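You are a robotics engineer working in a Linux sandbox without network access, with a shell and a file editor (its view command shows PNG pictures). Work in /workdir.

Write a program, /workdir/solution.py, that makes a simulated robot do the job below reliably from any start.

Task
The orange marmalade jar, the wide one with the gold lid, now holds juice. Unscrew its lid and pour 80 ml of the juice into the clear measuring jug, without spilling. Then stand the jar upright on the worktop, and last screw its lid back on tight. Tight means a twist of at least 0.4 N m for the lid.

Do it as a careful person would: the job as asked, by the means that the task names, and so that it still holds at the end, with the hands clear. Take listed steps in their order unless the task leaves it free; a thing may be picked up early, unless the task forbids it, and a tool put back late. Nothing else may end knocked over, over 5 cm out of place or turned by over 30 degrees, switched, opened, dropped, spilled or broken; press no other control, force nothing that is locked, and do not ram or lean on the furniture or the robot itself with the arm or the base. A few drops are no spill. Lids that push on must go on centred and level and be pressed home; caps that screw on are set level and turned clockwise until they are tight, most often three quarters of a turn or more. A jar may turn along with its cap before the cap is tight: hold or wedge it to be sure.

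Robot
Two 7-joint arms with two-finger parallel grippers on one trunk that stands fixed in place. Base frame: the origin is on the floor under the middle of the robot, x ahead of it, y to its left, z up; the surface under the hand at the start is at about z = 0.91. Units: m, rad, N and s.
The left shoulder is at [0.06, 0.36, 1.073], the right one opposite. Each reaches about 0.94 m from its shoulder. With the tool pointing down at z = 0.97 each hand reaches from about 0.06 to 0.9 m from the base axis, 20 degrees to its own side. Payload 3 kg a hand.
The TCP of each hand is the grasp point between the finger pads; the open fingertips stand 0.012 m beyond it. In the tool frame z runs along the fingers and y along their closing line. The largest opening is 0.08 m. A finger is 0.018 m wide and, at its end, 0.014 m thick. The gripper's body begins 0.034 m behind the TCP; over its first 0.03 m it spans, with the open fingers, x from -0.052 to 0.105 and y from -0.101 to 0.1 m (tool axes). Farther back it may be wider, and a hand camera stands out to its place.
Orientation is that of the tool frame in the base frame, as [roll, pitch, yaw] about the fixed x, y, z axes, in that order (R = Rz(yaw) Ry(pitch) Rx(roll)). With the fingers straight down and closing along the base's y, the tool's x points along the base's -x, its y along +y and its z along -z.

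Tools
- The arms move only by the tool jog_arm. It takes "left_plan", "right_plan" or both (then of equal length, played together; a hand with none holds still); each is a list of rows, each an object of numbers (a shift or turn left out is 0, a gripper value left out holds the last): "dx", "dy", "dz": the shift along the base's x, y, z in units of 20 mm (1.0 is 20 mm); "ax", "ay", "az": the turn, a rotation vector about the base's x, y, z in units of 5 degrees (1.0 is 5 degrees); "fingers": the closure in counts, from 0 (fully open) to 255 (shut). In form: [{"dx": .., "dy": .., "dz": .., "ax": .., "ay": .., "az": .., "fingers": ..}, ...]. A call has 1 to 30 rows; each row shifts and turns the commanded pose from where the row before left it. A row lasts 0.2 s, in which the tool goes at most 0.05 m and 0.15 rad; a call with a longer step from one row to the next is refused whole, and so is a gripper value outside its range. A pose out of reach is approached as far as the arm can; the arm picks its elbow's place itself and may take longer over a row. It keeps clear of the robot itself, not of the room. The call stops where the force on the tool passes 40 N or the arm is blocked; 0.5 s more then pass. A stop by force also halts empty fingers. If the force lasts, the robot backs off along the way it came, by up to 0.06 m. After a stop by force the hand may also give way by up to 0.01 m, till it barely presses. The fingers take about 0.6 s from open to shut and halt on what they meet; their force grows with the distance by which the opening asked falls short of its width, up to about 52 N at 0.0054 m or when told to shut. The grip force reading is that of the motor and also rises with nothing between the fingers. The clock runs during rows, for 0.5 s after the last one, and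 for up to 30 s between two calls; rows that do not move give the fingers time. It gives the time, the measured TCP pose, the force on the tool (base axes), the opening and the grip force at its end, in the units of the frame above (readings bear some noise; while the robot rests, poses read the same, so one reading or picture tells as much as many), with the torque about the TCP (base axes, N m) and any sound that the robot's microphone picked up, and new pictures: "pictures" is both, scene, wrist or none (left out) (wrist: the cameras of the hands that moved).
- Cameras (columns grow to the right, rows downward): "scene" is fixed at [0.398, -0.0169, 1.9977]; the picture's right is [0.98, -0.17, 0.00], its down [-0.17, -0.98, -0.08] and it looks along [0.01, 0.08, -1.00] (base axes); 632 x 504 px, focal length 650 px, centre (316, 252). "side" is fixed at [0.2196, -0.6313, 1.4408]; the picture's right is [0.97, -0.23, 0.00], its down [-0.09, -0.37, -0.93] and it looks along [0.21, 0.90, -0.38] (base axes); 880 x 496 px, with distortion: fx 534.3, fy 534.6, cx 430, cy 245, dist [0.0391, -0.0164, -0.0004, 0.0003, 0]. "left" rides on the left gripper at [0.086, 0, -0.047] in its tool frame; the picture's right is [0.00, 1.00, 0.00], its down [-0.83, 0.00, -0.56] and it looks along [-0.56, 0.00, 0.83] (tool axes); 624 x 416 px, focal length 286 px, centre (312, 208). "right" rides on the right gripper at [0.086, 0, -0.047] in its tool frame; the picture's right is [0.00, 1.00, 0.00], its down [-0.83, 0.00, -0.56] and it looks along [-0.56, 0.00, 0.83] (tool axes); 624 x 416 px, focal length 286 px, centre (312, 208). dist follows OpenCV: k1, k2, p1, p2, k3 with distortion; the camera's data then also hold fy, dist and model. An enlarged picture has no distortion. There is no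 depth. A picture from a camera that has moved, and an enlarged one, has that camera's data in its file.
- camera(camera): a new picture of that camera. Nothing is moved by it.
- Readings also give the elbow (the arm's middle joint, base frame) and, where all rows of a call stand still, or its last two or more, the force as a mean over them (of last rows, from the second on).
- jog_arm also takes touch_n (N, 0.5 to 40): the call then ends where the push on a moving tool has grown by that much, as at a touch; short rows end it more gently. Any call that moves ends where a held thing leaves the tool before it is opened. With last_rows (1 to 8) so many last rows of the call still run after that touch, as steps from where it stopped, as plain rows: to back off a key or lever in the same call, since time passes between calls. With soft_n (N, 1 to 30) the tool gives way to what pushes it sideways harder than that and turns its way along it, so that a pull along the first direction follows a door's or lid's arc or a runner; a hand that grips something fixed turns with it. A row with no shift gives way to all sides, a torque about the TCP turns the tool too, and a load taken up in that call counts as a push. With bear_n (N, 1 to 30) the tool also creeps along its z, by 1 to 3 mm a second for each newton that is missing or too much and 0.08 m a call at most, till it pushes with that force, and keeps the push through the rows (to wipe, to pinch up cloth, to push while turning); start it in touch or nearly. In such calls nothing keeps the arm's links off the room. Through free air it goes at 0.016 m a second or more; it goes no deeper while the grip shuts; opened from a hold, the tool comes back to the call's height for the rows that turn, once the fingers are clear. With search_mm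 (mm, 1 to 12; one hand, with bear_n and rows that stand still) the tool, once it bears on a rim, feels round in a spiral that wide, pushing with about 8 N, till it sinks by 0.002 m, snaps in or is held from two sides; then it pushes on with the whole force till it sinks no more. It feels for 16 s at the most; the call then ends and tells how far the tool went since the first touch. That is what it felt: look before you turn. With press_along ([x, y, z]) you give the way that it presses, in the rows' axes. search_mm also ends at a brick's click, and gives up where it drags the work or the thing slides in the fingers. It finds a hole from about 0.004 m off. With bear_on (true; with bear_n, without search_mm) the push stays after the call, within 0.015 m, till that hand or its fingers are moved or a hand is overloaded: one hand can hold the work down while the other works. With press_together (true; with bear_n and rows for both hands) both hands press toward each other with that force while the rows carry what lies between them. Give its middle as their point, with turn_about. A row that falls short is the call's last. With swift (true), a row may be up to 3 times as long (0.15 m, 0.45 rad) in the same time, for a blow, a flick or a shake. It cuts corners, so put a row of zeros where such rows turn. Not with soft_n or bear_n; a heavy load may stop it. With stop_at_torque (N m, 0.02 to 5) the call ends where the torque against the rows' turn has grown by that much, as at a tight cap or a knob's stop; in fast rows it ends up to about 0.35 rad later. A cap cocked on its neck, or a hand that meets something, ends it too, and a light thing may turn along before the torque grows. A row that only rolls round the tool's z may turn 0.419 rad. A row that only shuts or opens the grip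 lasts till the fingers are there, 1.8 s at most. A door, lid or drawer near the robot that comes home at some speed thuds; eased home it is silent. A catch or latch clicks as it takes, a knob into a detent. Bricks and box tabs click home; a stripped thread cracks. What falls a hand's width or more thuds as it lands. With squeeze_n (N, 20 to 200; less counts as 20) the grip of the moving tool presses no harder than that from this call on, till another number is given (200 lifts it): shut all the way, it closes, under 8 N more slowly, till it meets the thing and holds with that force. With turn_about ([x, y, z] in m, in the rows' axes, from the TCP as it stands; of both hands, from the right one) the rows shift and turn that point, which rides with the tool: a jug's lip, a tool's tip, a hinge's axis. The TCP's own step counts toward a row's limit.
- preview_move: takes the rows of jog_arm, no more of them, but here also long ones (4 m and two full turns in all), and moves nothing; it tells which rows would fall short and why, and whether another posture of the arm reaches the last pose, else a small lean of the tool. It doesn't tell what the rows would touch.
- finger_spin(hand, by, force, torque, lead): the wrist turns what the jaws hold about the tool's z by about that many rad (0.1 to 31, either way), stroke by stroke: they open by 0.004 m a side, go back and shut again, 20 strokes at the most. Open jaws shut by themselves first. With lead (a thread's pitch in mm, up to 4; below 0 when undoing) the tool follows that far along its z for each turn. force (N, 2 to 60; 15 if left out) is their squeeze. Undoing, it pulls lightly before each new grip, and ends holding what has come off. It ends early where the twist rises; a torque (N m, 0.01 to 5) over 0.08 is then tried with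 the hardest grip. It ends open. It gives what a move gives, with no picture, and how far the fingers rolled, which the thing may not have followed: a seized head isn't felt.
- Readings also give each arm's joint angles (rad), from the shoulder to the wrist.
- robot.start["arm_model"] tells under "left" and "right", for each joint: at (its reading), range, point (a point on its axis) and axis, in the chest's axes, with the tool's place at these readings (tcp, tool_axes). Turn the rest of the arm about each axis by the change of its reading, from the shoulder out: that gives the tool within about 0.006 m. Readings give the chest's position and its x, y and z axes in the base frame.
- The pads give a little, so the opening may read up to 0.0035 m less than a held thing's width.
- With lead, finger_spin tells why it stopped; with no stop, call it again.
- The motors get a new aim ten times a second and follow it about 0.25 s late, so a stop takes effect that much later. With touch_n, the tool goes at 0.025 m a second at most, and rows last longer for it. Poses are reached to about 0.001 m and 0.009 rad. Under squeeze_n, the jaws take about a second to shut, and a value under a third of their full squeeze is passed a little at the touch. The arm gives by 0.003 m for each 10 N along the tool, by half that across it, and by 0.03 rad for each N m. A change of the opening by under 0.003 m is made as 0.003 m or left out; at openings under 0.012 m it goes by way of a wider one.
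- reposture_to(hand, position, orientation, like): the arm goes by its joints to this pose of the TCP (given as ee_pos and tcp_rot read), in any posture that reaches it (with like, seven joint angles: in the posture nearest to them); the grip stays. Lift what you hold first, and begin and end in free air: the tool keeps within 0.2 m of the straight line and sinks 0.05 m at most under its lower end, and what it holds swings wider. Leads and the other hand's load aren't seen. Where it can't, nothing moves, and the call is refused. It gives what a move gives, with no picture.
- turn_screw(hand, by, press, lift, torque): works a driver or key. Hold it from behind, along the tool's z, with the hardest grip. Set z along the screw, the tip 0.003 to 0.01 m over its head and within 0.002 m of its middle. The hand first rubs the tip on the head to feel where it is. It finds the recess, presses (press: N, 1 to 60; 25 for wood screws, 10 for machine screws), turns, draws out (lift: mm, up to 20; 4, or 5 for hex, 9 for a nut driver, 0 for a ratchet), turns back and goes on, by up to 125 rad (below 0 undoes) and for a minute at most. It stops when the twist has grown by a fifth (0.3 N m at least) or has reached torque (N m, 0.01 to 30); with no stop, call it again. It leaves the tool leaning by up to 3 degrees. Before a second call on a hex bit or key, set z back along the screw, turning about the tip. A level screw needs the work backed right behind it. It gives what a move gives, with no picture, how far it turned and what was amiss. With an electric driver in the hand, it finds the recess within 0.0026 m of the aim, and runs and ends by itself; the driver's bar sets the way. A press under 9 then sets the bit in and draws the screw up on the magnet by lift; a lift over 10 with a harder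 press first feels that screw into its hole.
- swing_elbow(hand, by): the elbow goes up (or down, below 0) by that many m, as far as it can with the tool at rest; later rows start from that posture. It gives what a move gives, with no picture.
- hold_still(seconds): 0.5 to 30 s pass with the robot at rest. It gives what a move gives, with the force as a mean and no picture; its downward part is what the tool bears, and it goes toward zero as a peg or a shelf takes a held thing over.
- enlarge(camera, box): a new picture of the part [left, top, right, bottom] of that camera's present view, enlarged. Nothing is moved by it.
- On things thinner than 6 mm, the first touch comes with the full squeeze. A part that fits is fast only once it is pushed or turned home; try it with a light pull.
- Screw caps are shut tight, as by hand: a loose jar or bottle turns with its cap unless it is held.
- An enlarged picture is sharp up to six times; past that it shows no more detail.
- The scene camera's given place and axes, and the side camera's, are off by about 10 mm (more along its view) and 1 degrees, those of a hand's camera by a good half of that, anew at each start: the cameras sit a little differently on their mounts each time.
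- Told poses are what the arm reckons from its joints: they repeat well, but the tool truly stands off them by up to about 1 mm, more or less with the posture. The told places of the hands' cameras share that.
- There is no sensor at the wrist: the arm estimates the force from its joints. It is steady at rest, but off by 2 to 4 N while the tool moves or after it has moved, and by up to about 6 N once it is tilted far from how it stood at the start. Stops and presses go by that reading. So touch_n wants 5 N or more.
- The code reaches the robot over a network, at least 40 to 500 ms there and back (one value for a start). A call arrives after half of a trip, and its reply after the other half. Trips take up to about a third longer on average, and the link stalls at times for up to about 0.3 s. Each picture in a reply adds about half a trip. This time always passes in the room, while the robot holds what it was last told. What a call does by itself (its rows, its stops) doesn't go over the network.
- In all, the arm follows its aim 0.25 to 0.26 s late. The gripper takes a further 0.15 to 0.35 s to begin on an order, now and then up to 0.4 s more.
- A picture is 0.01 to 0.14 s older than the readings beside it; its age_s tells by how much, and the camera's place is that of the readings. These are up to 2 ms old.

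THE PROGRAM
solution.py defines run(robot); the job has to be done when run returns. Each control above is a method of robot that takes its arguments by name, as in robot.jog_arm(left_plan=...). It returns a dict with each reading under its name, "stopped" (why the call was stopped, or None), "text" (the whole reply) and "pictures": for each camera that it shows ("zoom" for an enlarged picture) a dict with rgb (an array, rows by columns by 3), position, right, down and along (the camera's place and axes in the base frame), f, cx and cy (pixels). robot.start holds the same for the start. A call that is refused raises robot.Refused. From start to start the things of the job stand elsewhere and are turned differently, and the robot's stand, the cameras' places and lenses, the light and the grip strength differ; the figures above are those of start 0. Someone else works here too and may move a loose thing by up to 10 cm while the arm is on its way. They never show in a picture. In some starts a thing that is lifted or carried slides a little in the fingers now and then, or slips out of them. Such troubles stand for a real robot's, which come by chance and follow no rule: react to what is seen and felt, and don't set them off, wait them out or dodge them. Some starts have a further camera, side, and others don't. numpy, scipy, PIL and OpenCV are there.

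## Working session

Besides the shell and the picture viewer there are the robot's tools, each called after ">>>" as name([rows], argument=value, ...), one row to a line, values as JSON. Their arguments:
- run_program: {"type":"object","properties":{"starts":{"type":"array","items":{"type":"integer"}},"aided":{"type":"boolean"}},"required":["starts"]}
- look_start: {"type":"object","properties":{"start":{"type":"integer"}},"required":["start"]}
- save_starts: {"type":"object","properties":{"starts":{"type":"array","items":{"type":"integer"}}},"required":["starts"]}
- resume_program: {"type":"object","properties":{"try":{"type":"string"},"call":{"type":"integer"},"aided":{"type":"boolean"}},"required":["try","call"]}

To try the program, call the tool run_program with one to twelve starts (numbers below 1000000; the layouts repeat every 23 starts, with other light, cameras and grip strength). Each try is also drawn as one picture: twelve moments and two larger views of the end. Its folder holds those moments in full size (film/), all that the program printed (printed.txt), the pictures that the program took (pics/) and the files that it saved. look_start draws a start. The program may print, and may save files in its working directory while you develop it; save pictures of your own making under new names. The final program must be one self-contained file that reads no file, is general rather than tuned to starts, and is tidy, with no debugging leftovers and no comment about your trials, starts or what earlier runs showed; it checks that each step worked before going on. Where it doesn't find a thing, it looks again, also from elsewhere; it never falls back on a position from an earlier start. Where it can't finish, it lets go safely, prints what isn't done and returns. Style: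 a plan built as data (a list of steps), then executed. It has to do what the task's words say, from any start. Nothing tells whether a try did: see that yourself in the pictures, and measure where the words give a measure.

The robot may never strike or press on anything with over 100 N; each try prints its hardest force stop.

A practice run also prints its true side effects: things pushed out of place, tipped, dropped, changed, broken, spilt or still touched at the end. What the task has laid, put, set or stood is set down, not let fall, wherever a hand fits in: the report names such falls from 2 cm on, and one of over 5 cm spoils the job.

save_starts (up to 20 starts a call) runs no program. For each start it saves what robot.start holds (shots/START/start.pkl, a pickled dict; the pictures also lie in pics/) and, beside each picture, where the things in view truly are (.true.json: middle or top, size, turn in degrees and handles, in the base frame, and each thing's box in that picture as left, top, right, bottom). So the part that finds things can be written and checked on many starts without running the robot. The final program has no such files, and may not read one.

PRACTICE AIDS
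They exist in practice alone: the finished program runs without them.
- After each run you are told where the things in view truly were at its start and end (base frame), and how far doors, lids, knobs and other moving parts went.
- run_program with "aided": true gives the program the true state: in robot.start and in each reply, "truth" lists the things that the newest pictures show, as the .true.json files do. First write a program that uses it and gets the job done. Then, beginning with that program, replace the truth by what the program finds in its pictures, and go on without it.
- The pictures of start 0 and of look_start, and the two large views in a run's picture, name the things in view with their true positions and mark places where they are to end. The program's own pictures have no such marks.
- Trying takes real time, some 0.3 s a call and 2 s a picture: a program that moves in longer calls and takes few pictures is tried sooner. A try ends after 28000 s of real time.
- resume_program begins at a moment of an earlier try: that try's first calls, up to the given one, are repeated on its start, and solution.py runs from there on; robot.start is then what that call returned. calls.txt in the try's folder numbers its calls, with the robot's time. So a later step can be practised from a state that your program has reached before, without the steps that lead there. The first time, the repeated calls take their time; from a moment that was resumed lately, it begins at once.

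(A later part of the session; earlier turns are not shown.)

>>> run_program(starts=[16,4,23,24,25,26,27,30], aided=true)

```text
start 16: the program ran to its end; ended at 365 s after 183 calls; force stops 0; side effects: none; picture: runs/029_start16/film.png
truly, at the start (base frame, m): orange marmalade jar middle [0.384, -0.036, 0.961], turned 2.0 degrees; measuring jug middle [0.49, 0.178, 0.982], turned -180.0 degrees; main worktop top [0.74, 0.186, 0.91], turned 90.0 degrees; blender plug middle [0.63, 0.247, 0.978], turned 0.0 degrees; lid middle [0.615, -0.218, 1.004], turned 110.0 degrees; lid middle [0.384, -0.036, 1.009], turned 2.0 degrees; spice jar middle [0.615, -0.218, 0.96], turned 110.0 degrees
truly, at the end (base frame, m): orange marmalade jar middle [0.383, -0.032, 0.961], turned 7.0 degrees; measuring jug middle [0.49, 0.178, 0.982], turned -180.0 degrees; main worktop top [0.74, 0.186, 0.91], turned 90.0 degrees; lid middle [0.383, -0.032, 1.01], turned 92.0 degrees; blender plug middle [0.63, 0.247, 0.978], turned 0.0 degrees
truly, parts that move: front right burner knob turns from 0 (shut) to 245 (open) degrees: 230 at the start, 230 to 230 on the way, 230 at the end; blender rotor turns from 0 (shut) to 360 (open) degrees: 0 at the start, 0 to 0 on the way, 0 at the end
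[183] Done: 84 ml poured, and the jar is shut.

start 4: the program ran to its end; ended at 409 s after 199 calls; force stops 0; side effects: none; picture: runs/029_start4/film.png
truly, at the start (base frame, m): orange marmalade jar middle [0.564, -0.121, 0.961], turned 23.0 degrees; measuring jug middle [0.43, 0.148, 0.982], turned -40.0 degrees; main worktop top [0.69, 0.236, 0.91], turned 90.0 degrees; lid middle [0.564, -0.121, 1.009], turned 23.0 degrees; blender plug middle [0.58, 0.297, 0.978], turned 0.0 degrees; lid middle [0.677, -0.23, 1.004], turned 110.0 degrees; spice jar middle [0.677, -0.23, 0.96], turned 110.0 degrees; blender rotor middle [0.643, 0.004, 0.942], turned to 0.0 degrees (shut 0.0, open 360.0)
truly, at the end (base frame, m): orange marmalade jar middle [0.48, -0.184, 0.961], turned 22.0 degrees; measuring jug middle [0.43, 0.148, 0.982], turned -40.0 degrees; main worktop top [0.69, 0.236, 0.91], turned 90.0 degrees; blender plug middle [0.58, 0.297, 0.978], turned 0.0 degrees; lid middle [0.48, -0.184, 1.01], turned 111.0 degrees
truly, parts that move: blender rotor turns from 0 (shut) to 360 (open) degrees: 0 at the start, 0 to 0 on the way, 0 at the end; front right burner knob turns from 0 (shut) to 245 (open) degrees: 230 at the start, 230 to 230 on the way, 230 at the end; blender button slides from 0 (shut) to 3 (open) mm: -0 at the start, -0 to -0 on the way, -0 at the end; back right burner knob turns from 0 (shut) to 245 (open) degrees: 0 at the start, 0 to 0 on the way, 0 at the end
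[199] Done: 83 ml poured, and the jar is shut.

start 23: the program ran to its end; ended at 367 s after 179 calls; force stops 0; side effects: none; picture: runs/029_start23/film.png
truly, at the start (base frame, m): orange marmalade jar middle [0.412, -0.117, 0.961], turned -28.0 degrees; measuring jug middle [0.439, 0.302, 0.982], turned 135.0 degrees; main worktop top [0.74, 0.236, 0.91], turned 90.0 degrees; lid middle [0.412, -0.117, 1.009], turned -28.0 degrees; blender plug middle [0.63, 0.297, 0.978], turned 0.0 degrees; lid middle [0.615, -0.098, 1.004], turned 110.0 degrees
truly, at the end (base frame, m): orange marmalade jar middle [0.413, -0.113, 0.961], turned -26.0 degrees; measuring jug middle [0.439, 0.302, 0.982], turned 135.0 degrees; main worktop top [0.74, 0.236, 0.91], turned 90.0 degrees; lid middle [0.413, -0.113, 1.01], turned -26.0 degrees; blender plug middle [0.63, 0.297, 0.978], turned 0.0 degrees; lid middle [0.615, -0.098, 1.004], turned 110.0 degrees; spice jar middle [0.615, -0.098, 0.96], turned 110.0 degrees; blender rotor middle [0.693, 0.004, 0.942], turned to 0.0 degrees (shut 0.0, open 360.0)
truly, parts that move: front right burner knob turns from 0 (shut) to 245 (open) degrees: 230 at the start, 230 to 230 on the way, 230 at the end; blender rotor turns from 0 (shut) to 360 (open) degrees: 0 at the start, 0 to 0 on the way, 0 at the end; back right burner knob turns from 0 (shut) to 245 (open) degrees: 0 at the start, 0 to 0 on the way, 0 at the end
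[179] Done: 78 ml poured, and the jar is shut.

start 24: the program ran to its end; ended at 165 s after 87 calls; force stops 0; side effects: none; picture: runs/029_start24/film.png
truly, at the start (base frame, m): orange marmalade jar middle [0.511, 0.06, 0.961], turned -52.0 degrees; measuring jug middle [0.346, 0.383, 0.982], turned -62.0 degrees; main worktop top [0.69, 0.236, 0.91], turned 90.0 degrees; lid middle [0.565, -0.089, 1.004], turned 110.0 degrees; lid middle [0.511, 0.06, 1.009], turned -52.0 degrees; spice jar middle [0.565, -0.089, 0.96], turned 110.0 degrees; blender rotor middle [0.643, 0.004, 0.942], turned to 0.0 degrees (shut 0.0, open 360.0); salt shaker middle [0.65, -0.159, 0.954], turned 90.0 degrees; blender plug middle [0.58, 0.297, 0.978], turned 0.0 degrees
truly, at the end (base frame, m): orange marmalade jar middle [0.516, 0.068, 0.961], turned -34.0 degrees; measuring jug middle [0.346, 0.383, 0.982], turned -62.0 degrees; main worktop top [0.69, 0.236, 0.91], turned 90.0 degrees; lid middle [0.516, 0.068, 1.012], turned -166.0 degrees; lid middle [0.565, -0.089, 1.004], turned 110.0 degrees; spice jar middle [0.565, -0.089, 0.96], turned 110.0 degrees; blender rotor middle [0.643, 0.004, 0.942], turned to 0.0 degrees (shut 0.0, open 360.0); blender plug middle [0.58, 0.297, 0.978], turned 0.0 degrees; salt shaker middle [0.65, -0.159, 0.954], turned 90.0 degrees; front right burner knob middle [0.567, -0.465, 0.926], turned to 230.0 degrees (shut 0.0, open 245.0); back right burner knob middle [0.567, -0.565, 0.926], turned to 0.0 degrees (shut 0.0, open 245.0); hand blender middle [0.809, 0.071, 0.94], turned -68.0 degrees
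truly, parts that move: blender rotor turns from 0 (shut) to 360 (open) degrees: 0 at the start, 0 to 0 on the way, 0 at the end; front right burner knob turns from 0 (shut) to 245 (open) degrees: 230 at the start, 230 to 230 on the way, 230 at the end; back right burner knob turns from 0 (shut) to 245 (open) degrees: 0 at the start, 0 to 0 on the way, 0 at the end; blender button slides from 0 (shut) to 3 (open) mm: -0 at the start, -0 to -0 on the way, -0 at the end
[39] Could not unscrew the lid: the right arm would meet the other one.
[57] Could not unscrew the lid: the right hand did not get to [0.511 0.062 1.021] (stopped in row 16 (right hand): the held thing left the tool; the commanded pose is now
[64] Could not unscrew the lid: the rim is not to be seen where it was.
[70] Could not unscrew the lid: the rim is not to be seen where it was.
[76] Could not unscrew the lid: the rim is not to be seen where it was.
[82] Could not unscrew the lid: the rim is not to be seen where it was.
[82] Giving up: the rim is not to be seen where it was. Not done: unscrew the lid; pour 80 ml into the jug; stand the jar upright; screw the lid on tight; take the hands

start 25: the program ran to its end; ended at 415 s after 194 calls; force stops 0; side effects: none; picture: runs/029_start25/film.png
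truly, at the start (base frame, m): orange marmalade jar middle [0.29, 0.24, 0.961], turned 48.0 degrees; measuring jug middle [0.427, 0.424, 0.982], turned 83.0 degrees; main worktop top [0.69, 0.186, 0.91], turned 90.0 degrees; lid middle [0.29, 0.24, 1.009], turned 48.0 degrees; dial middle [0.57, 0.63, 0.958], turned to 0.0 degrees (shut 0.0, open 355.0); blender plug middle [0.58, 0.247, 0.978], turned 0.0 degrees; kitchen timer middle [0.57, 0.63, 0.927], turned 30.0 degrees
truly, at the end (base frame, m): orange marmalade jar middle [0.298, 0.03, 0.961], turned 48.0 degrees; measuring jug middle [0.427, 0.424, 0.982], turned 83.0 degrees; main worktop top [0.69, 0.186, 0.91], turned 90.0 degrees; blender plug middle [0.58, 0.247, 0.978], turned 0.0 degrees; lid middle [0.298, 0.03, 1.009], turned 49.0 degrees
truly, parts that move: dial turns from 0 (shut) to 355 (open) degrees: 0 at the start, 0 to 0 on the way, 0 at the end; blender rotor turns from 0 (shut) to 360 (open) degrees: 0 at the start, 0 to 0 on the way, 0 at the end; front right burner knob turns from 0 (shut) to 245 (open) degrees: 230 at the start, 230 to 230 on the way, 230 at the end
[194] Done: 80 ml poured, and the jar is shut.

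start 26: the program ran to its end; ended at 454 s after 187 calls; force stops 0; side effects: none; picture: runs/029_start26/film.png
truly, at the start (base frame, m): orange marmalade jar middle [0.469, -0.037, 0.961], turned 37.0 degrees; measuring jug middle [0.354, 0.324, 0.982], turned -29.0 degrees; main worktop top [0.69, 0.186, 0.91], turned 90.0 degrees; blender plug middle [0.58, 0.247, 0.978], turned 0.0 degrees; lid middle [0.565, -0.189, 1.004], turned 110.0 degrees; lid middle [0.469, -0.037, 1.009], turned 36.0 degrees; spice jar middle [0.565, -0.189, 0.96], turned 110.0 degrees; salt shaker middle [0.65, -0.259, 0.954], turned 90.0 degrees
truly, at the end (base frame, m): orange marmalade jar middle [0.469, -0.036, 0.961], turned 36.0 degrees; measuring jug middle [0.354, 0.324, 0.982], turned -29.0 degrees; main worktop top [0.69, 0.186, 0.91], turned 90.0 degrees; lid middle [0.469, -0.036, 1.01], turned 127.0 degrees; blender plug middle [0.58, 0.247, 0.978], turned 0.0 degrees
truly, parts that move: front right burner knob turns from 0 (shut) to 245 (open) degrees: 230 at the start, 230 to 230 on the way, 230 at the end; back right burner knob turns from 0 (shut) to 245 (open) degrees: 0 at the start, 0 to 0 on the way, 0 at the end; blender rotor turns from 0 (shut) to 360 (open) degrees: 0 at the start, 0 to 0 on the way, 0 at the end; dial turns from 0 (shut) to 355 (open) degrees: 0 at the start, 0 to 0 on the way, 0 at the end
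[187] Done: 81 ml poured, and the jar is shut.

start 27: the program ran to its end; ended at 506 s after 245 calls; force stops 0; side effects: none; picture: runs/029_start27/film.png
truly, at the start (base frame, m): orange marmalade jar middle [0.564, -0.121, 0.961], turned 23.0 degrees; measuring jug middle [0.43, 0.148, 0.982], turned -40.0 degrees; main worktop top [0.69, 0.236, 0.91], turned 90.0 degrees; blender plug middle [0.58, 0.297, 0.978], turned 0.0 degrees; lid middle [0.564, -0.121, 1.009], turned 23.0 degrees; lid middle [0.677, -0.23, 1.004], turned 110.0 degrees
truly, at the end (base frame, m): orange marmalade jar middle [0.512, -0.119, 0.961], turned 23.0 degrees; measuring jug middle [0.43, 0.148, 0.982], turned -40.0 degrees; main worktop top [0.69, 0.236, 0.91], turned 90.0 degrees; lid middle [0.512, -0.119, 1.009], turned 23.0 degrees; blender plug middle [0.58, 0.297, 0.978], turned 0.0 degrees; blender rotor middle [0.643, 0.004, 0.942], turned to 0.0 degrees (shut 0.0, open 360.0)
truly, parts that move: blender rotor turns from 0 (shut) to 360 (open) degrees: 0 at the start, 0 to 0 on the way, 0 at the end; front right burner knob turns from 0 (shut) to 245 (open) degrees: 230 at the start, 230 to 230 on the way, 230 at the end; blender button slides from 0 (shut) to 3 (open) mm: -0 at the start, -0 to -0 on the way, -0 at the end; back right burner knob turns from 0 (shut) to 245 (open) degrees: 0 at the start, 0 to 0 on the way, 0 at the end
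[148] Could not pour 80 ml into the jug: the juice does not run.
[245] Done: 78 ml poured, and the jar is shut.

start 30: the program ran to its end; ended at 377 s after 192 calls; force stops 0; side effects: none; picture: runs/029_start30/film.png
truly, at the start (base frame, m): orange marmalade jar middle [0.658, -0.111, 0.961], turned 74.0 degrees; measuring jug middle [0.41, 0.117, 0.982], turned -140.0 degrees; main worktop top [0.79, 0.086, 0.91], turned 90.0 degrees; blender plug middle [0.68, 0.147, 0.978], turned 0.0 degrees; lid middle [0.658, -0.111, 1.009], turned 74.0 degrees; lid middle [0.665, -0.215, 1.004], turned 110.0 degrees; spice jar middle [0.665, -0.215, 0.96], turned 110.0 degrees
truly, at the end (base frame, m): orange marmalade jar middle [0.508, -0.123, 0.961], turned 74.0 degrees; measuring jug middle [0.41, 0.117, 0.982], turned -140.0 degrees; main worktop top [0.79, 0.086, 0.91], turned 90.0 degrees; lid middle [0.508, -0.123, 1.01], turned 167.0 degrees
truly, parts that move: blender rotor turns from 0 (shut) to 360 (open) degrees: 0 at the start, 0 to 0 on the way, 0 at the end; blender button slides from 0 (shut) to 3 (open) mm: -0 at the start, -0 to -0 on the way, -0 at the end
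[192] Done: 82 ml poured, and the jar is shut.
```

```bash
cd /workdir; ls; wc -l src/*.py; cat runs/029_start24/log.txt | cut -c1-220 | head -120
```

```text
__pycache__
dev
pics
runs
shots
solution.py
src
src_v1
start0
summ.py
   98 src/a_head.py
  288 src/b_vision.py
  210 src/c_plan.py
  152 src/d_arm.py
  463 src/e_job.py
   41 src/f_run.py
 1252 total
[0] == measure the cameras' mounts 0
[0] == find the jar and the jug 0
[8] survey [0.5092 0.0595] [0.338 0.394] 0.7429 0.2352
[8] == make room round the jar 9
[8] station [0.5092 0.0595] 9.204
[8] == hold the jar 9
[19] == unscrew the lid 38.6
[37] pull 0.0035 [-1.   0.4  0.2]
[39] lid place [ 0.4239 -0.1688] 150 1.222
[39] Could not unscrew the lid: the right arm would meet the other one.
[44] == unscrew the lid 98.3
[57] Could not unscrew the lid: the right hand did not get to [0.511 0.062 1.021] (stopped in row 16 (right hand): the held thing left the tool; the commanded pose is now the measured one).
[60] == unscrew the lid 138.2
[64] Could not unscrew the lid: the rim is not to be seen where it was.
[66] == unscrew the lid 143.3
[70] Could not unscrew the lid: the rim is not to be seen where it was.
[72] == unscrew the lid 148.5
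[76] Could not unscrew the lid: the rim is not to be seen where it was.
[78] == unscrew the lid 153.5
[82] Could not unscrew the lid: the rim is not to be seen where it was.
[82] Giving up: the rim is not to be seen where it was. Not done: unscrew the lid; pour 80 ml into the jug; stand the jar upright; screw the lid on tight; take the hands away
```

```bash
cd /workdir; cat src/a_head.py src/b_vision.py
```

```text
"""Unscrew the marmalade jar, pour 80 ml into the measuring jug, stand the jar down and shut it.

The left hand holds the jar from the side and pours; the right hand works the lid from above.
Everything is found with the hand cameras, whose mounts are first measured from the finger pads.
"""
import math
import warnings

import cv2
import numpy as np
from scipy import ndimage
from scipy.optimize import least_squares
from scipy.spatial.transform import Rotation

warnings.filterwarnings('ignore', 'Gimbal lock')

WANTED_ML = 80.0
TIGHT_NM = 0.4

# Sizes of the things, in m. Heights count from the worktop.
WORKTOP = 0.91
JAR_RADIUS, JAR_HEIGHT, SHUT_HEIGHT = 0.036, 0.103, 0.106
LID_HEIGHT = 0.014
LID_RINGS = ((0.0295, -0.003), (0.0303, -0.0138), (0.027, -0.0002))   # radius, and height from the lid's top
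RIM_RADIUS, RIM_BEAD = 0.0262, 0.001     # the jar's rim is a ring of glass with a round section
RIM_HEIGHT = JAR_HEIGHT - RIM_BEAD
BORE = ((0.0, 0.013, 0.026, 0.097, 0.099), (0.0252, 0.0252, 0.0338, 0.0338, 0.032))   # depth under the rim, radius
JUG_RIM, JUG_FOOT, JUG_HEIGHT, JUG_WITH_HANDLE = 0.059, 0.045, 0.145, 0.103
CLUTTER_HEIGHT = 0.125

UP = np.array([0.0, 0.0, 1.0])
LEVEL = np.array([[0.0, 0.0, 1.0], [0.0, -1.0, 0.0], [1.0, 0.0, 0.0]])   # tool axes, fingers ahead, camera on top


class Trouble(Exception):
    """A step did not work."""


# ---------------------------------------------------------------- geometry

def turned(vector):
    return Rotation.from_rotvec(vector).as_matrix()


def turn_between(first, second):
    """The rotation vector, in base axes, that takes the first axes to the second."""
    return Rotation.from_matrix(second @ np.swapaxes(first, -1, -2)).as_rotvec()


def level_tool(yaw, pitch=0.0):
    """Tool axes with the fingers along yaw, dipped by pitch, and the camera on top."""
    yaw, pitch = (np.asarray(a, float)[..., None] for a in (yaw, pitch))
    return turned(yaw * UP) @ turned(pitch * [0, 1, 0]) @ LEVEL


def down_tool(yaw, lean=0.0):
    """Tool axes with the fingers down and the camera looking towards yaw."""
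    return level_tool(np.add(yaw, math.pi), math.pi / 2 - lean)


def heading(yaw):
    return np.stack([np.cos(yaw), np.sin(yaw), np.zeros_like(yaw)], -1)


def above(spot, height):
    """The point at a height over a spot (x, y) of the worktop."""
    spot = np.asarray(spot, float)[..., :2]
    return np.concatenate([spot, np.full_like(spot[..., :1], WORKTOP + height)], -1)


def ring(radius, height=0.0, count=72):
    return radius * heading(np.arange(count) * 2 * math.pi / count) + height * UP


def length(vectors):
    return np.linalg.norm(vectors, axis=-1)


def juice_below(drop, tilt):
    """The ml in a jar at that tilt whose surface lies by drop lower than the middle of the rim."""
    step = BORE[0][-1] / 1000
    depth = (np.arange(1000) + 0.5) * step
    radius = np.interp(depth, *BORE)
    chord = np.clip((drop - depth * math.cos(tilt)) / (radius * max(math.sin(tilt), 1e-6)), -1, 1)
    return 1e6 * step * np.sum(radius ** 2 * (np.arccos(chord) - chord * np.sqrt(1 - chord ** 2)))


def tilt_that_keeps(ml):
    """The tilt at which so much juice stays in the jar, level with its lip."""
    tilts = np.radians(np.arange(100.0, 10.0, -1.0))
    return float(np.interp(ml, [juice_below(RIM_RADIUS * math.sin(tilt), tilt) for tilt in tilts], tilts))


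def tilt_for_gauging(ml):
    """The tilt that brings so much juice well into view on the jar's far wall, yet not up to its shoulder."""
    radius = max(BORE[1])
    level = BORE[0][-1] - 1e-6 * ml / (math.pi * radius ** 2)
    return math.atan(np.clip((level - 0.035) / radius, 0.1, 0.9))

# ---------------------------------------------------------------- pictures

CAMERA_AT = np.array([0.086, 0.0, -0.0473])
CAMERA_AXES = Rotation.from_matrix([[0, -0.827, -0.562], [1, 0, 0], [0, -0.562, 0.827]]).as_matrix()
CELL = 0.002
DBG = []
CELLS = np.dstack(np.meshgrid(np.arange(0.1, 0.9, CELL), np.arange(-0.6, 0.8, CELL), indexing='ij'))


class View:
    """A picture of a hand's camera, with the tool's pose and the error of the camera's mount."""

    def __init__(self, picture, tcp, tool, mount):
        self.rgb = picture['rgb'].astype(np.float32)
        self.grey = np.log(self.rgb.mean(axis=2) + 8)
        self.f, self.centre = picture['f'], np.array([picture['cx'], picture['cy']]) - 0.5
        self.tcp, self.tool = tcp, tool
        self.set_mount(mount)

    def set_mount(self, mount):
        self.place = self.tcp + self.tool @ (CAMERA_AT + CAMERA_AXES @ mount[:3])
        self.axes = self.tool @ CAMERA_AXES @ turned(mount[3:])

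    def project(self, points):
        seen = (points - self.place) @ self.axes
        return self.f * seen[..., :2] / np.maximum(seen[..., 2:], 1e-3) + self.centre

    def chart(self, image, height):
        """An image of this view as a map of the level at that height."""
        return sample(image, self.project(above(CELLS, height)))

    def balanced(self):
        """Red, green and blue, with the colour cast of the pale surfaces taken out."""
        pixels = self.rgb[::4, ::4].reshape(-1, 3)
        pale = (pixels.min(axis=1) > 0.7 * pixels.max(axis=1)) & (pixels[:, 1] >= np.median(pixels[:, 1]))
        white = np.median(pixels[pale], axis=0) if pale.any() else np.full(3, 128.0)
        return np.moveaxis(self.rgb / white, 2, 0).astype(np.float32)

    def gold(self):
        """From 0 to 1: yellow, but not as red as the juice; white glints within count too."""
        red, green, blue = self.balanced()
        yellow = (green - blue) / (green + blue + 0.1)
        orange = (red - green) / (green - blue + 0.05).clip(0.05)
        gold = (5 * yellow).clip(0, 1) * (4 * (0.75 - orange)).clip(0, 1)
        return np.maximum(gold, ndimage.binary_erosion(ndimage.binary_fill_holes(gold > 0.5), iterations=2))


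def sample(image, pixels):
    """An image's values at an (n x m) array of places; nan outside it."""
    places = np.clip(pixels, -1e4, 1e4).astype(np.float32)
    return cv2.remap(image, places, None, cv2.INTER_LINEAR, borderValue=(np.nan,) * 3)


def blurred(image, sigma):
    return cv2.GaussianBlur(image, (0, 0), sigma)


def edge_scores(image, outlines, reach):
    """For each outline (pixels and normals), how much the image rises across it."""
    pixels, normals = (np.array(part) for part in zip(*outlines))
    image = blurred(image, 0.5 * reach)
    rise = sample(image, pixels + reach * normals) - sample(image, pixels - reach * normals)
    return np.nan_to_num(rise).clip(-0.2, 0.3).mean(axis=1)


def fit_edges(image, outline, guess, spread, reaches, least):
    """Fit the numbers of a shape so that its outline lies on the image's edges.

    outline(numbers) gives pixels and the normals along which the image rises there. spread tells
    how far the numbers may stray from the guess, reaches how far to look in each round (pixels).
    Returns the numbers and the share of the outline that lies on an edge.
    """
    numbers = guess = np.array(guess, float)
    image = blurred(image, 0.8)
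    for reach in reaches:
        pixels, normals = outline(numbers)
        steps = np.arange(-reach - 1, reach + 1.1, 0.5)
        lines = sample(image, pixels[:, None] + steps[:, None] * normals[:, None])
        slope, steps = np.nan_to_num(lines[:, 2:] - lines[:, :-2]), steps[1:-1]
        best = (slope * (1 - 0.5 * (steps / (reach + 1)) ** 2))[:, 1:-1].argmax(axis=1) + 1
        before, peak, after = (slope[np.arange(len(best)), best + k] for k in (-1, 0, 1))
        fine = 0.25 * np.clip((after - before) / np.maximum(2 * peak - before - after, 1e-9), -2, 2)
        edges, seen = pixels + (steps[best] + fine)[:, None] * normals, peak > least

        def misses(trial):
            return ((outline(trial)[0] - edges) * normals).sum(axis=1)

        def cost(trial):
            miss, soft = misses(trial)[seen], 0.25 * reach
            return np.r_[np.sign(miss) * soft * np.sqrt(np.log1p((miss / soft) ** 2)), (trial - guess) / spread]

        numbers = least_squares(cost, numbers, x_scale=spread, max_nfev=15).x
    return numbers, np.mean(seen & (abs(misses(numbers)) < 0.6 * reach))


def pad_edges(width):
    """Points on the edges of the dark finger pads, the edges' directions, and the ways out."""
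    side, tip, root, outer, inner, back = 0.00866, 0.012, -0.00354, 0.00926, -0.00011, 0.00802
    edges = np.array([
        [(side, 0.002, tip), (side, outer - 0.002, tip), (0, 0, 1)],
        [(side, outer, tip - 0.003), (side, outer, root + 0.004), (0, 1, 0)],
        [(side - 0.002, back, root), (0.003 - side, back, root), (0, 1, 0)],
        [(-side, outer - 0.002, root), (-side, 0.002, root), (-1, 0, 0)],
        [(-side, inner, root + 0.001), (-side, inner, root + 0.007), (0, -1, 0)]])
    start, end, out = np.repeat(edges, 8, axis=0).transpose(1, 0, 2)
    points = start + np.tile(np.linspace(0, 1, 8), 5)[:, None] * (end - start) + [0, width / 2, 0]
    return [np.vstack([part, part * [1, -1, 1]]) for part in (points, end - start, out)]


def measure_mount(picture, width):
    """How a hand's camera sits off its told place (shift and turn), from the open fingers."""
    view = View(picture, np.zeros(3), np.eye(3), np.zeros(6))
    points, along, out = pad_edges(width)

    def outline(mount):
        view.set_mount(mount)
        pixels = view.project(points)
        normals = (view.project(points + 0.01 * along) - pixels)[:, ::-1] * [1, -1]
        side = np.sign(((view.project(points + 1e-4 * out) - pixels) * normals).sum(axis=1))
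        return pixels, normals * (side / length(normals))[:, None]

    normals = outline(np.zeros(6))[1]
    slopes = np.dstack(np.gradient(blurred(view.grey, 1.8))[::-1])
    across, deep = np.arange(-0.014, 0.0141, 0.001), np.arange(-0.02, 0.0201, 0.001)
    shifts = np.stack(np.meshgrid(across, across, deep), -1).reshape(-1, 3)
    scores = [np.nan_to_num((sample(slopes, view.project(points - (part @ CAMERA_AXES.T)[:, None]))
                             * normals).sum(axis=2)).clip(-0.03, 0.08).mean(axis=1)
              for part in np.array_split(shifts, 4)]
    guess = np.r_[shifts[np.concatenate(scores).argmax()], 0, 0, 0]
    return fit_edges(view.grey, outline, guess, np.repeat([0.01, 0.004], 3), (4, 3, 2), 0.04)


def inward_normals(pixels):
    """The unit normals of a closed convex curve, towards its inside."""
    normals = (np.roll(pixels, -1, 0) - np.roll(pixels, 1, 0))[:, ::-1] * [1, -1]
    side = np.sign(((pixels.mean(axis=0) - pixels) * normals).sum(axis=1))
    return normals * (side / np.maximum(length(normals), 1e-9))[:, None]


def lid_outline(view, top, axes=np.eye(3)):
    """The silhouette of the lid with the middle of its top there."""
    rings = np.array([view.project(top + ring(*size) @ axes.T) for size in LID_RINGS])
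    normals = inward_normals(rings[0])
    return rings[(rings * normals).sum(axis=2).argmin(axis=0), np.arange(len(normals))], normals


def disc(radius):
    steps = np.arange(-round(radius / CELL), round(radius / CELL) + 1) * CELL
    return (np.hypot(*np.meshgrid(steps, steps)) <= radius).astype(np.float32)


def near(spot, within):
    return length(CELLS - spot[:2]) <= within


def best_cell(scores):
    index = np.unravel_index(scores.argmax(), scores.shape)
    return CELLS[index], scores[index]


def clear_best(scores):
    """The best cell, if no other comes near its score; else None."""
    spot, score = best_cell(scores)
    DBG[:] = score, scores[~near(spot, 0.04)].max()
    return spot if score > 1.35 * scores[~near(spot, 0.04)].max() else None


def find_lid(view, height, cells=True):
    """The spot, among the cells, of the gold lid whose top is at that height, with its score; or None."""
    gold = view.gold()
    chart = np.nan_to_num(view.chart(gold, height - 0.004))
    inner, middle, outer = (cv2.filter2D(chart, -1, disc(r) / disc(r).sum()) for r in (0.028, 0.036, 0.046))
    spot, score = best_cell(cells * (inner - (outer * 0.046 ** 2 - middle * 0.036 ** 2) / (0.046 ** 2 - 0.036 ** 2)))
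    reach = max(4.0, 0.004 * view.f / length(above(spot, height) - view.place))
    spot, share = fit_edges(gold, lambda xy: lid_outline(view, above(xy, height)), spot, np.full(2, 0.01),
                            (reach, 3, 2), 0.06)
    DBG[:] = spot, score, share
    return (spot, score) if score > 0.78 and share > 0.45 else None


def locate_lid(view, guess):
    """The middle of the top of a level lid that is close to the camera and near the guess; or None."""
    top, share = fit_edges(view.gold(), lambda top: lid_outline(view, top), guess, np.full(3, 0.005),
                           (20, 10, 5, 3), 0.06)
    DBG[:] = top, share
    return top if share > 0.5 else None


def rim_outline(view, top, axes):
    """The edges of the jar's dark rim as seen from behind: the outer one afar, the inner one nearby."""
    out = ring(1.0, count=90)
    sides = np.r_[np.ones(90), -np.ones(90)]
    out, sides = (part[np.r_[out[:, 0] > -0.25, out[:, 0] < -0.2]] for part in (np.vstack([out, out]), sides))
    middle, along = top + RIM_RADIUS * out @ axes.T, np.cross(UP, out) @ axes.T
    across = np.cross(middle - view.place, along)
    pixels = view.project(middle + RIM_BEAD * across * (sides / length(across))[:, None])
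    normals = (view.project(middle + 1e-4 * along) - view.project(middle))[:, ::-1] * [1, -1]
    return pixels, normals * (np.sign(((pixels - view.project(middle)) * normals).sum(axis=1)) / length(normals))[:, None]


def jar_pose(tcp, tool, seat):
    """The middle of the rim and the axes of a held jar; seat is (ahead, left, up, pitch) in the hand."""
    return tcp + tool @ LEVEL @ seat[:3], tool @ LEVEL @ turned([0, seat[3], 0])


def find_seat(view, guess, play):
    """How the open jar sits before the hand (see jar_pose), each number within its play of the guess; or None."""
    def outline(seat):
        return rim_outline(view, *jar_pose(view.tcp, view.tool, seat))

    def fit(start):
        return fit_edges(view.grey, outline, start, np.array([0.003, 0.003, 0.003, 0.02]), (8, 5, 4, 3), 0.06)

    seat, share = fit(guess)
    if share < 0.8:
        ranges = [np.linspace(-most, most, min(2 * round(most / step) + 1, 49))
                  for most, step in zip(play, (0.001, 0.001, 0.001, 0.1))]
        starts = guess + np.stack(np.meshgrid(*ranges), -1).reshape(-1, 4)
        scores = edge_scores(view.grey, map(outline, starts), 2.0)
        seat, share = max([(seat, share)] + [fit(starts[k]) for k in scores.argsort()[-4:]], key=lambda f: f[1])
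    DBG[:] = seat, share
    return seat if share > 0.62 else None


def juice_outline(view, top, axes, drop):
    """The juice's edge on the jar's far wall, with its surface lying by drop lower than the rim's middle."""
    wall = max(BORE[1]) * heading(np.radians(np.linspace(-45, 45, 45))) @ axes.T
    pixels = view.project(top + wall - (wall[:, 2:] + drop) / axes[2, 2] * axes[:, 2])
    normals = np.gradient(pixels, axis=0)[:, ::-1] * [1, -1]
    return pixels, normals * (np.sign(normals[:, 1]) / length(normals))[:, None]


def measure_juice(view, top, axes):
    """The ml in the held jar, from the juice's edge as seen through the mouth; or None."""
    _, green, blue = view.balanced()
    yellow = (green - blue) / (green + blue + 0.1)
    drops = np.arange(0.015, 0.08, 0.0005) * axes[2, 2] - max(BORE[1]) * axes[2, 0]
    scores = edge_scores(yellow, (juice_outline(view, top, axes, drop) for drop in drops), 3.0)
    (drop,), share = fit_edges(yellow, lambda fit: juice_outline(view, top, axes, fit[0]), [drops[scores.argmax()]],
                               np.array([0.005]), (4, 3), 0.03)
    DBG[:] = drop, share
    return juice_below(drop, math.acos(min(axes[2, 2], 1.0))) if share > 0.6 else None


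def ring_scores(chart, radius):
    """For each cell, how clearly a lone circular edge of that radius runs round it."""
    dx, dy = np.gradient(chart)
    power = dx * dx + dy * dy
    if np.isnan(power).all():
        return np.zeros_like(chart)
    scale = np.sqrt(cv2.dilate(np.nan_to_num(power), np.ones((9, 9))) + 20 * np.nanmedian(power) + 1e-9)
    dx, dy = np.nan_to_num(dx) / scale, np.nan_to_num(dy) / scale
    total = 0
    for way in heading(np.arange(64) * math.pi / 32)[:, :2].astype(np.float32):
        edge = (abs(dx * way[0] + dy * way[1]) - 2.5 * abs(dy * way[0] - dx * way[1])).clip(0, 0.5)
        on, beside = ([np.roll(edge, np.round((radius / CELL + off) * way).astype(int), (0, 1)) for off in pair]
                      for pair in ((-0.5, 0.5), (-4, 4)))
        total += np.maximum(*on) - 0.5 * sum(beside)
    return cv2.dilate(total / 32, np.ones((3, 3)))


def jug_scores(view, hidden=None):
    """For each cell, how clearly the view shows the jug's faint rim and foot round it.

    Black things, such as loops of cord, are left out, and so is the hull of the hidden points.
    """
    skipped = cv2.dilate((blurred(view.balanced()[:2].max(axis=0), 0.7) < 0.45).astype(np.uint8), np.ones((5, 5)))
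    if hidden is not None:
        cv2.fillConvexPoly(skipped, cv2.convexHull(view.project(hidden).clip(-2000, 2000).astype(np.int32)), 1)
    scores = 0
    for height, radius, weight in ((JUG_HEIGHT - 0.001, JUG_RIM, 1.0), (0.002, JUG_FOOT, 0.5)):
        grey = blurred(view.grey, max(0.8, 0.4 * CELL * view.f / (view.place[2] - WORKTOP - height)))
        grey[skipped > 0] = np.nan
        scores += weight * ring_scores(view.chart(grey, height), radius)
    return scores


def bare_cells(view):
    """The cells where the view shows the bare worktop: its largest smooth, pale stretch."""
    red, green, blue = (np.log(blurred(part, 1.2) + 0.05) for part in view.balanced())
    rough = np.hypot(*np.gradient(green))
    smooth = (rough < max(0.012, 3.5 * np.median(rough))) & (abs(red - blue) < 0.2) & (green > -0.7)
    smooth = ndimage.binary_opening(smooth, iterations=3)
    labels = ndimage.label(view.chart(smooth.astype(np.float32), 0.0) > 0.5)[0]
    largest = labels == np.bincount(labels[labels > 0], minlength=2).argmax()
    return ndimage.binary_closing(largest, iterations=3)
```

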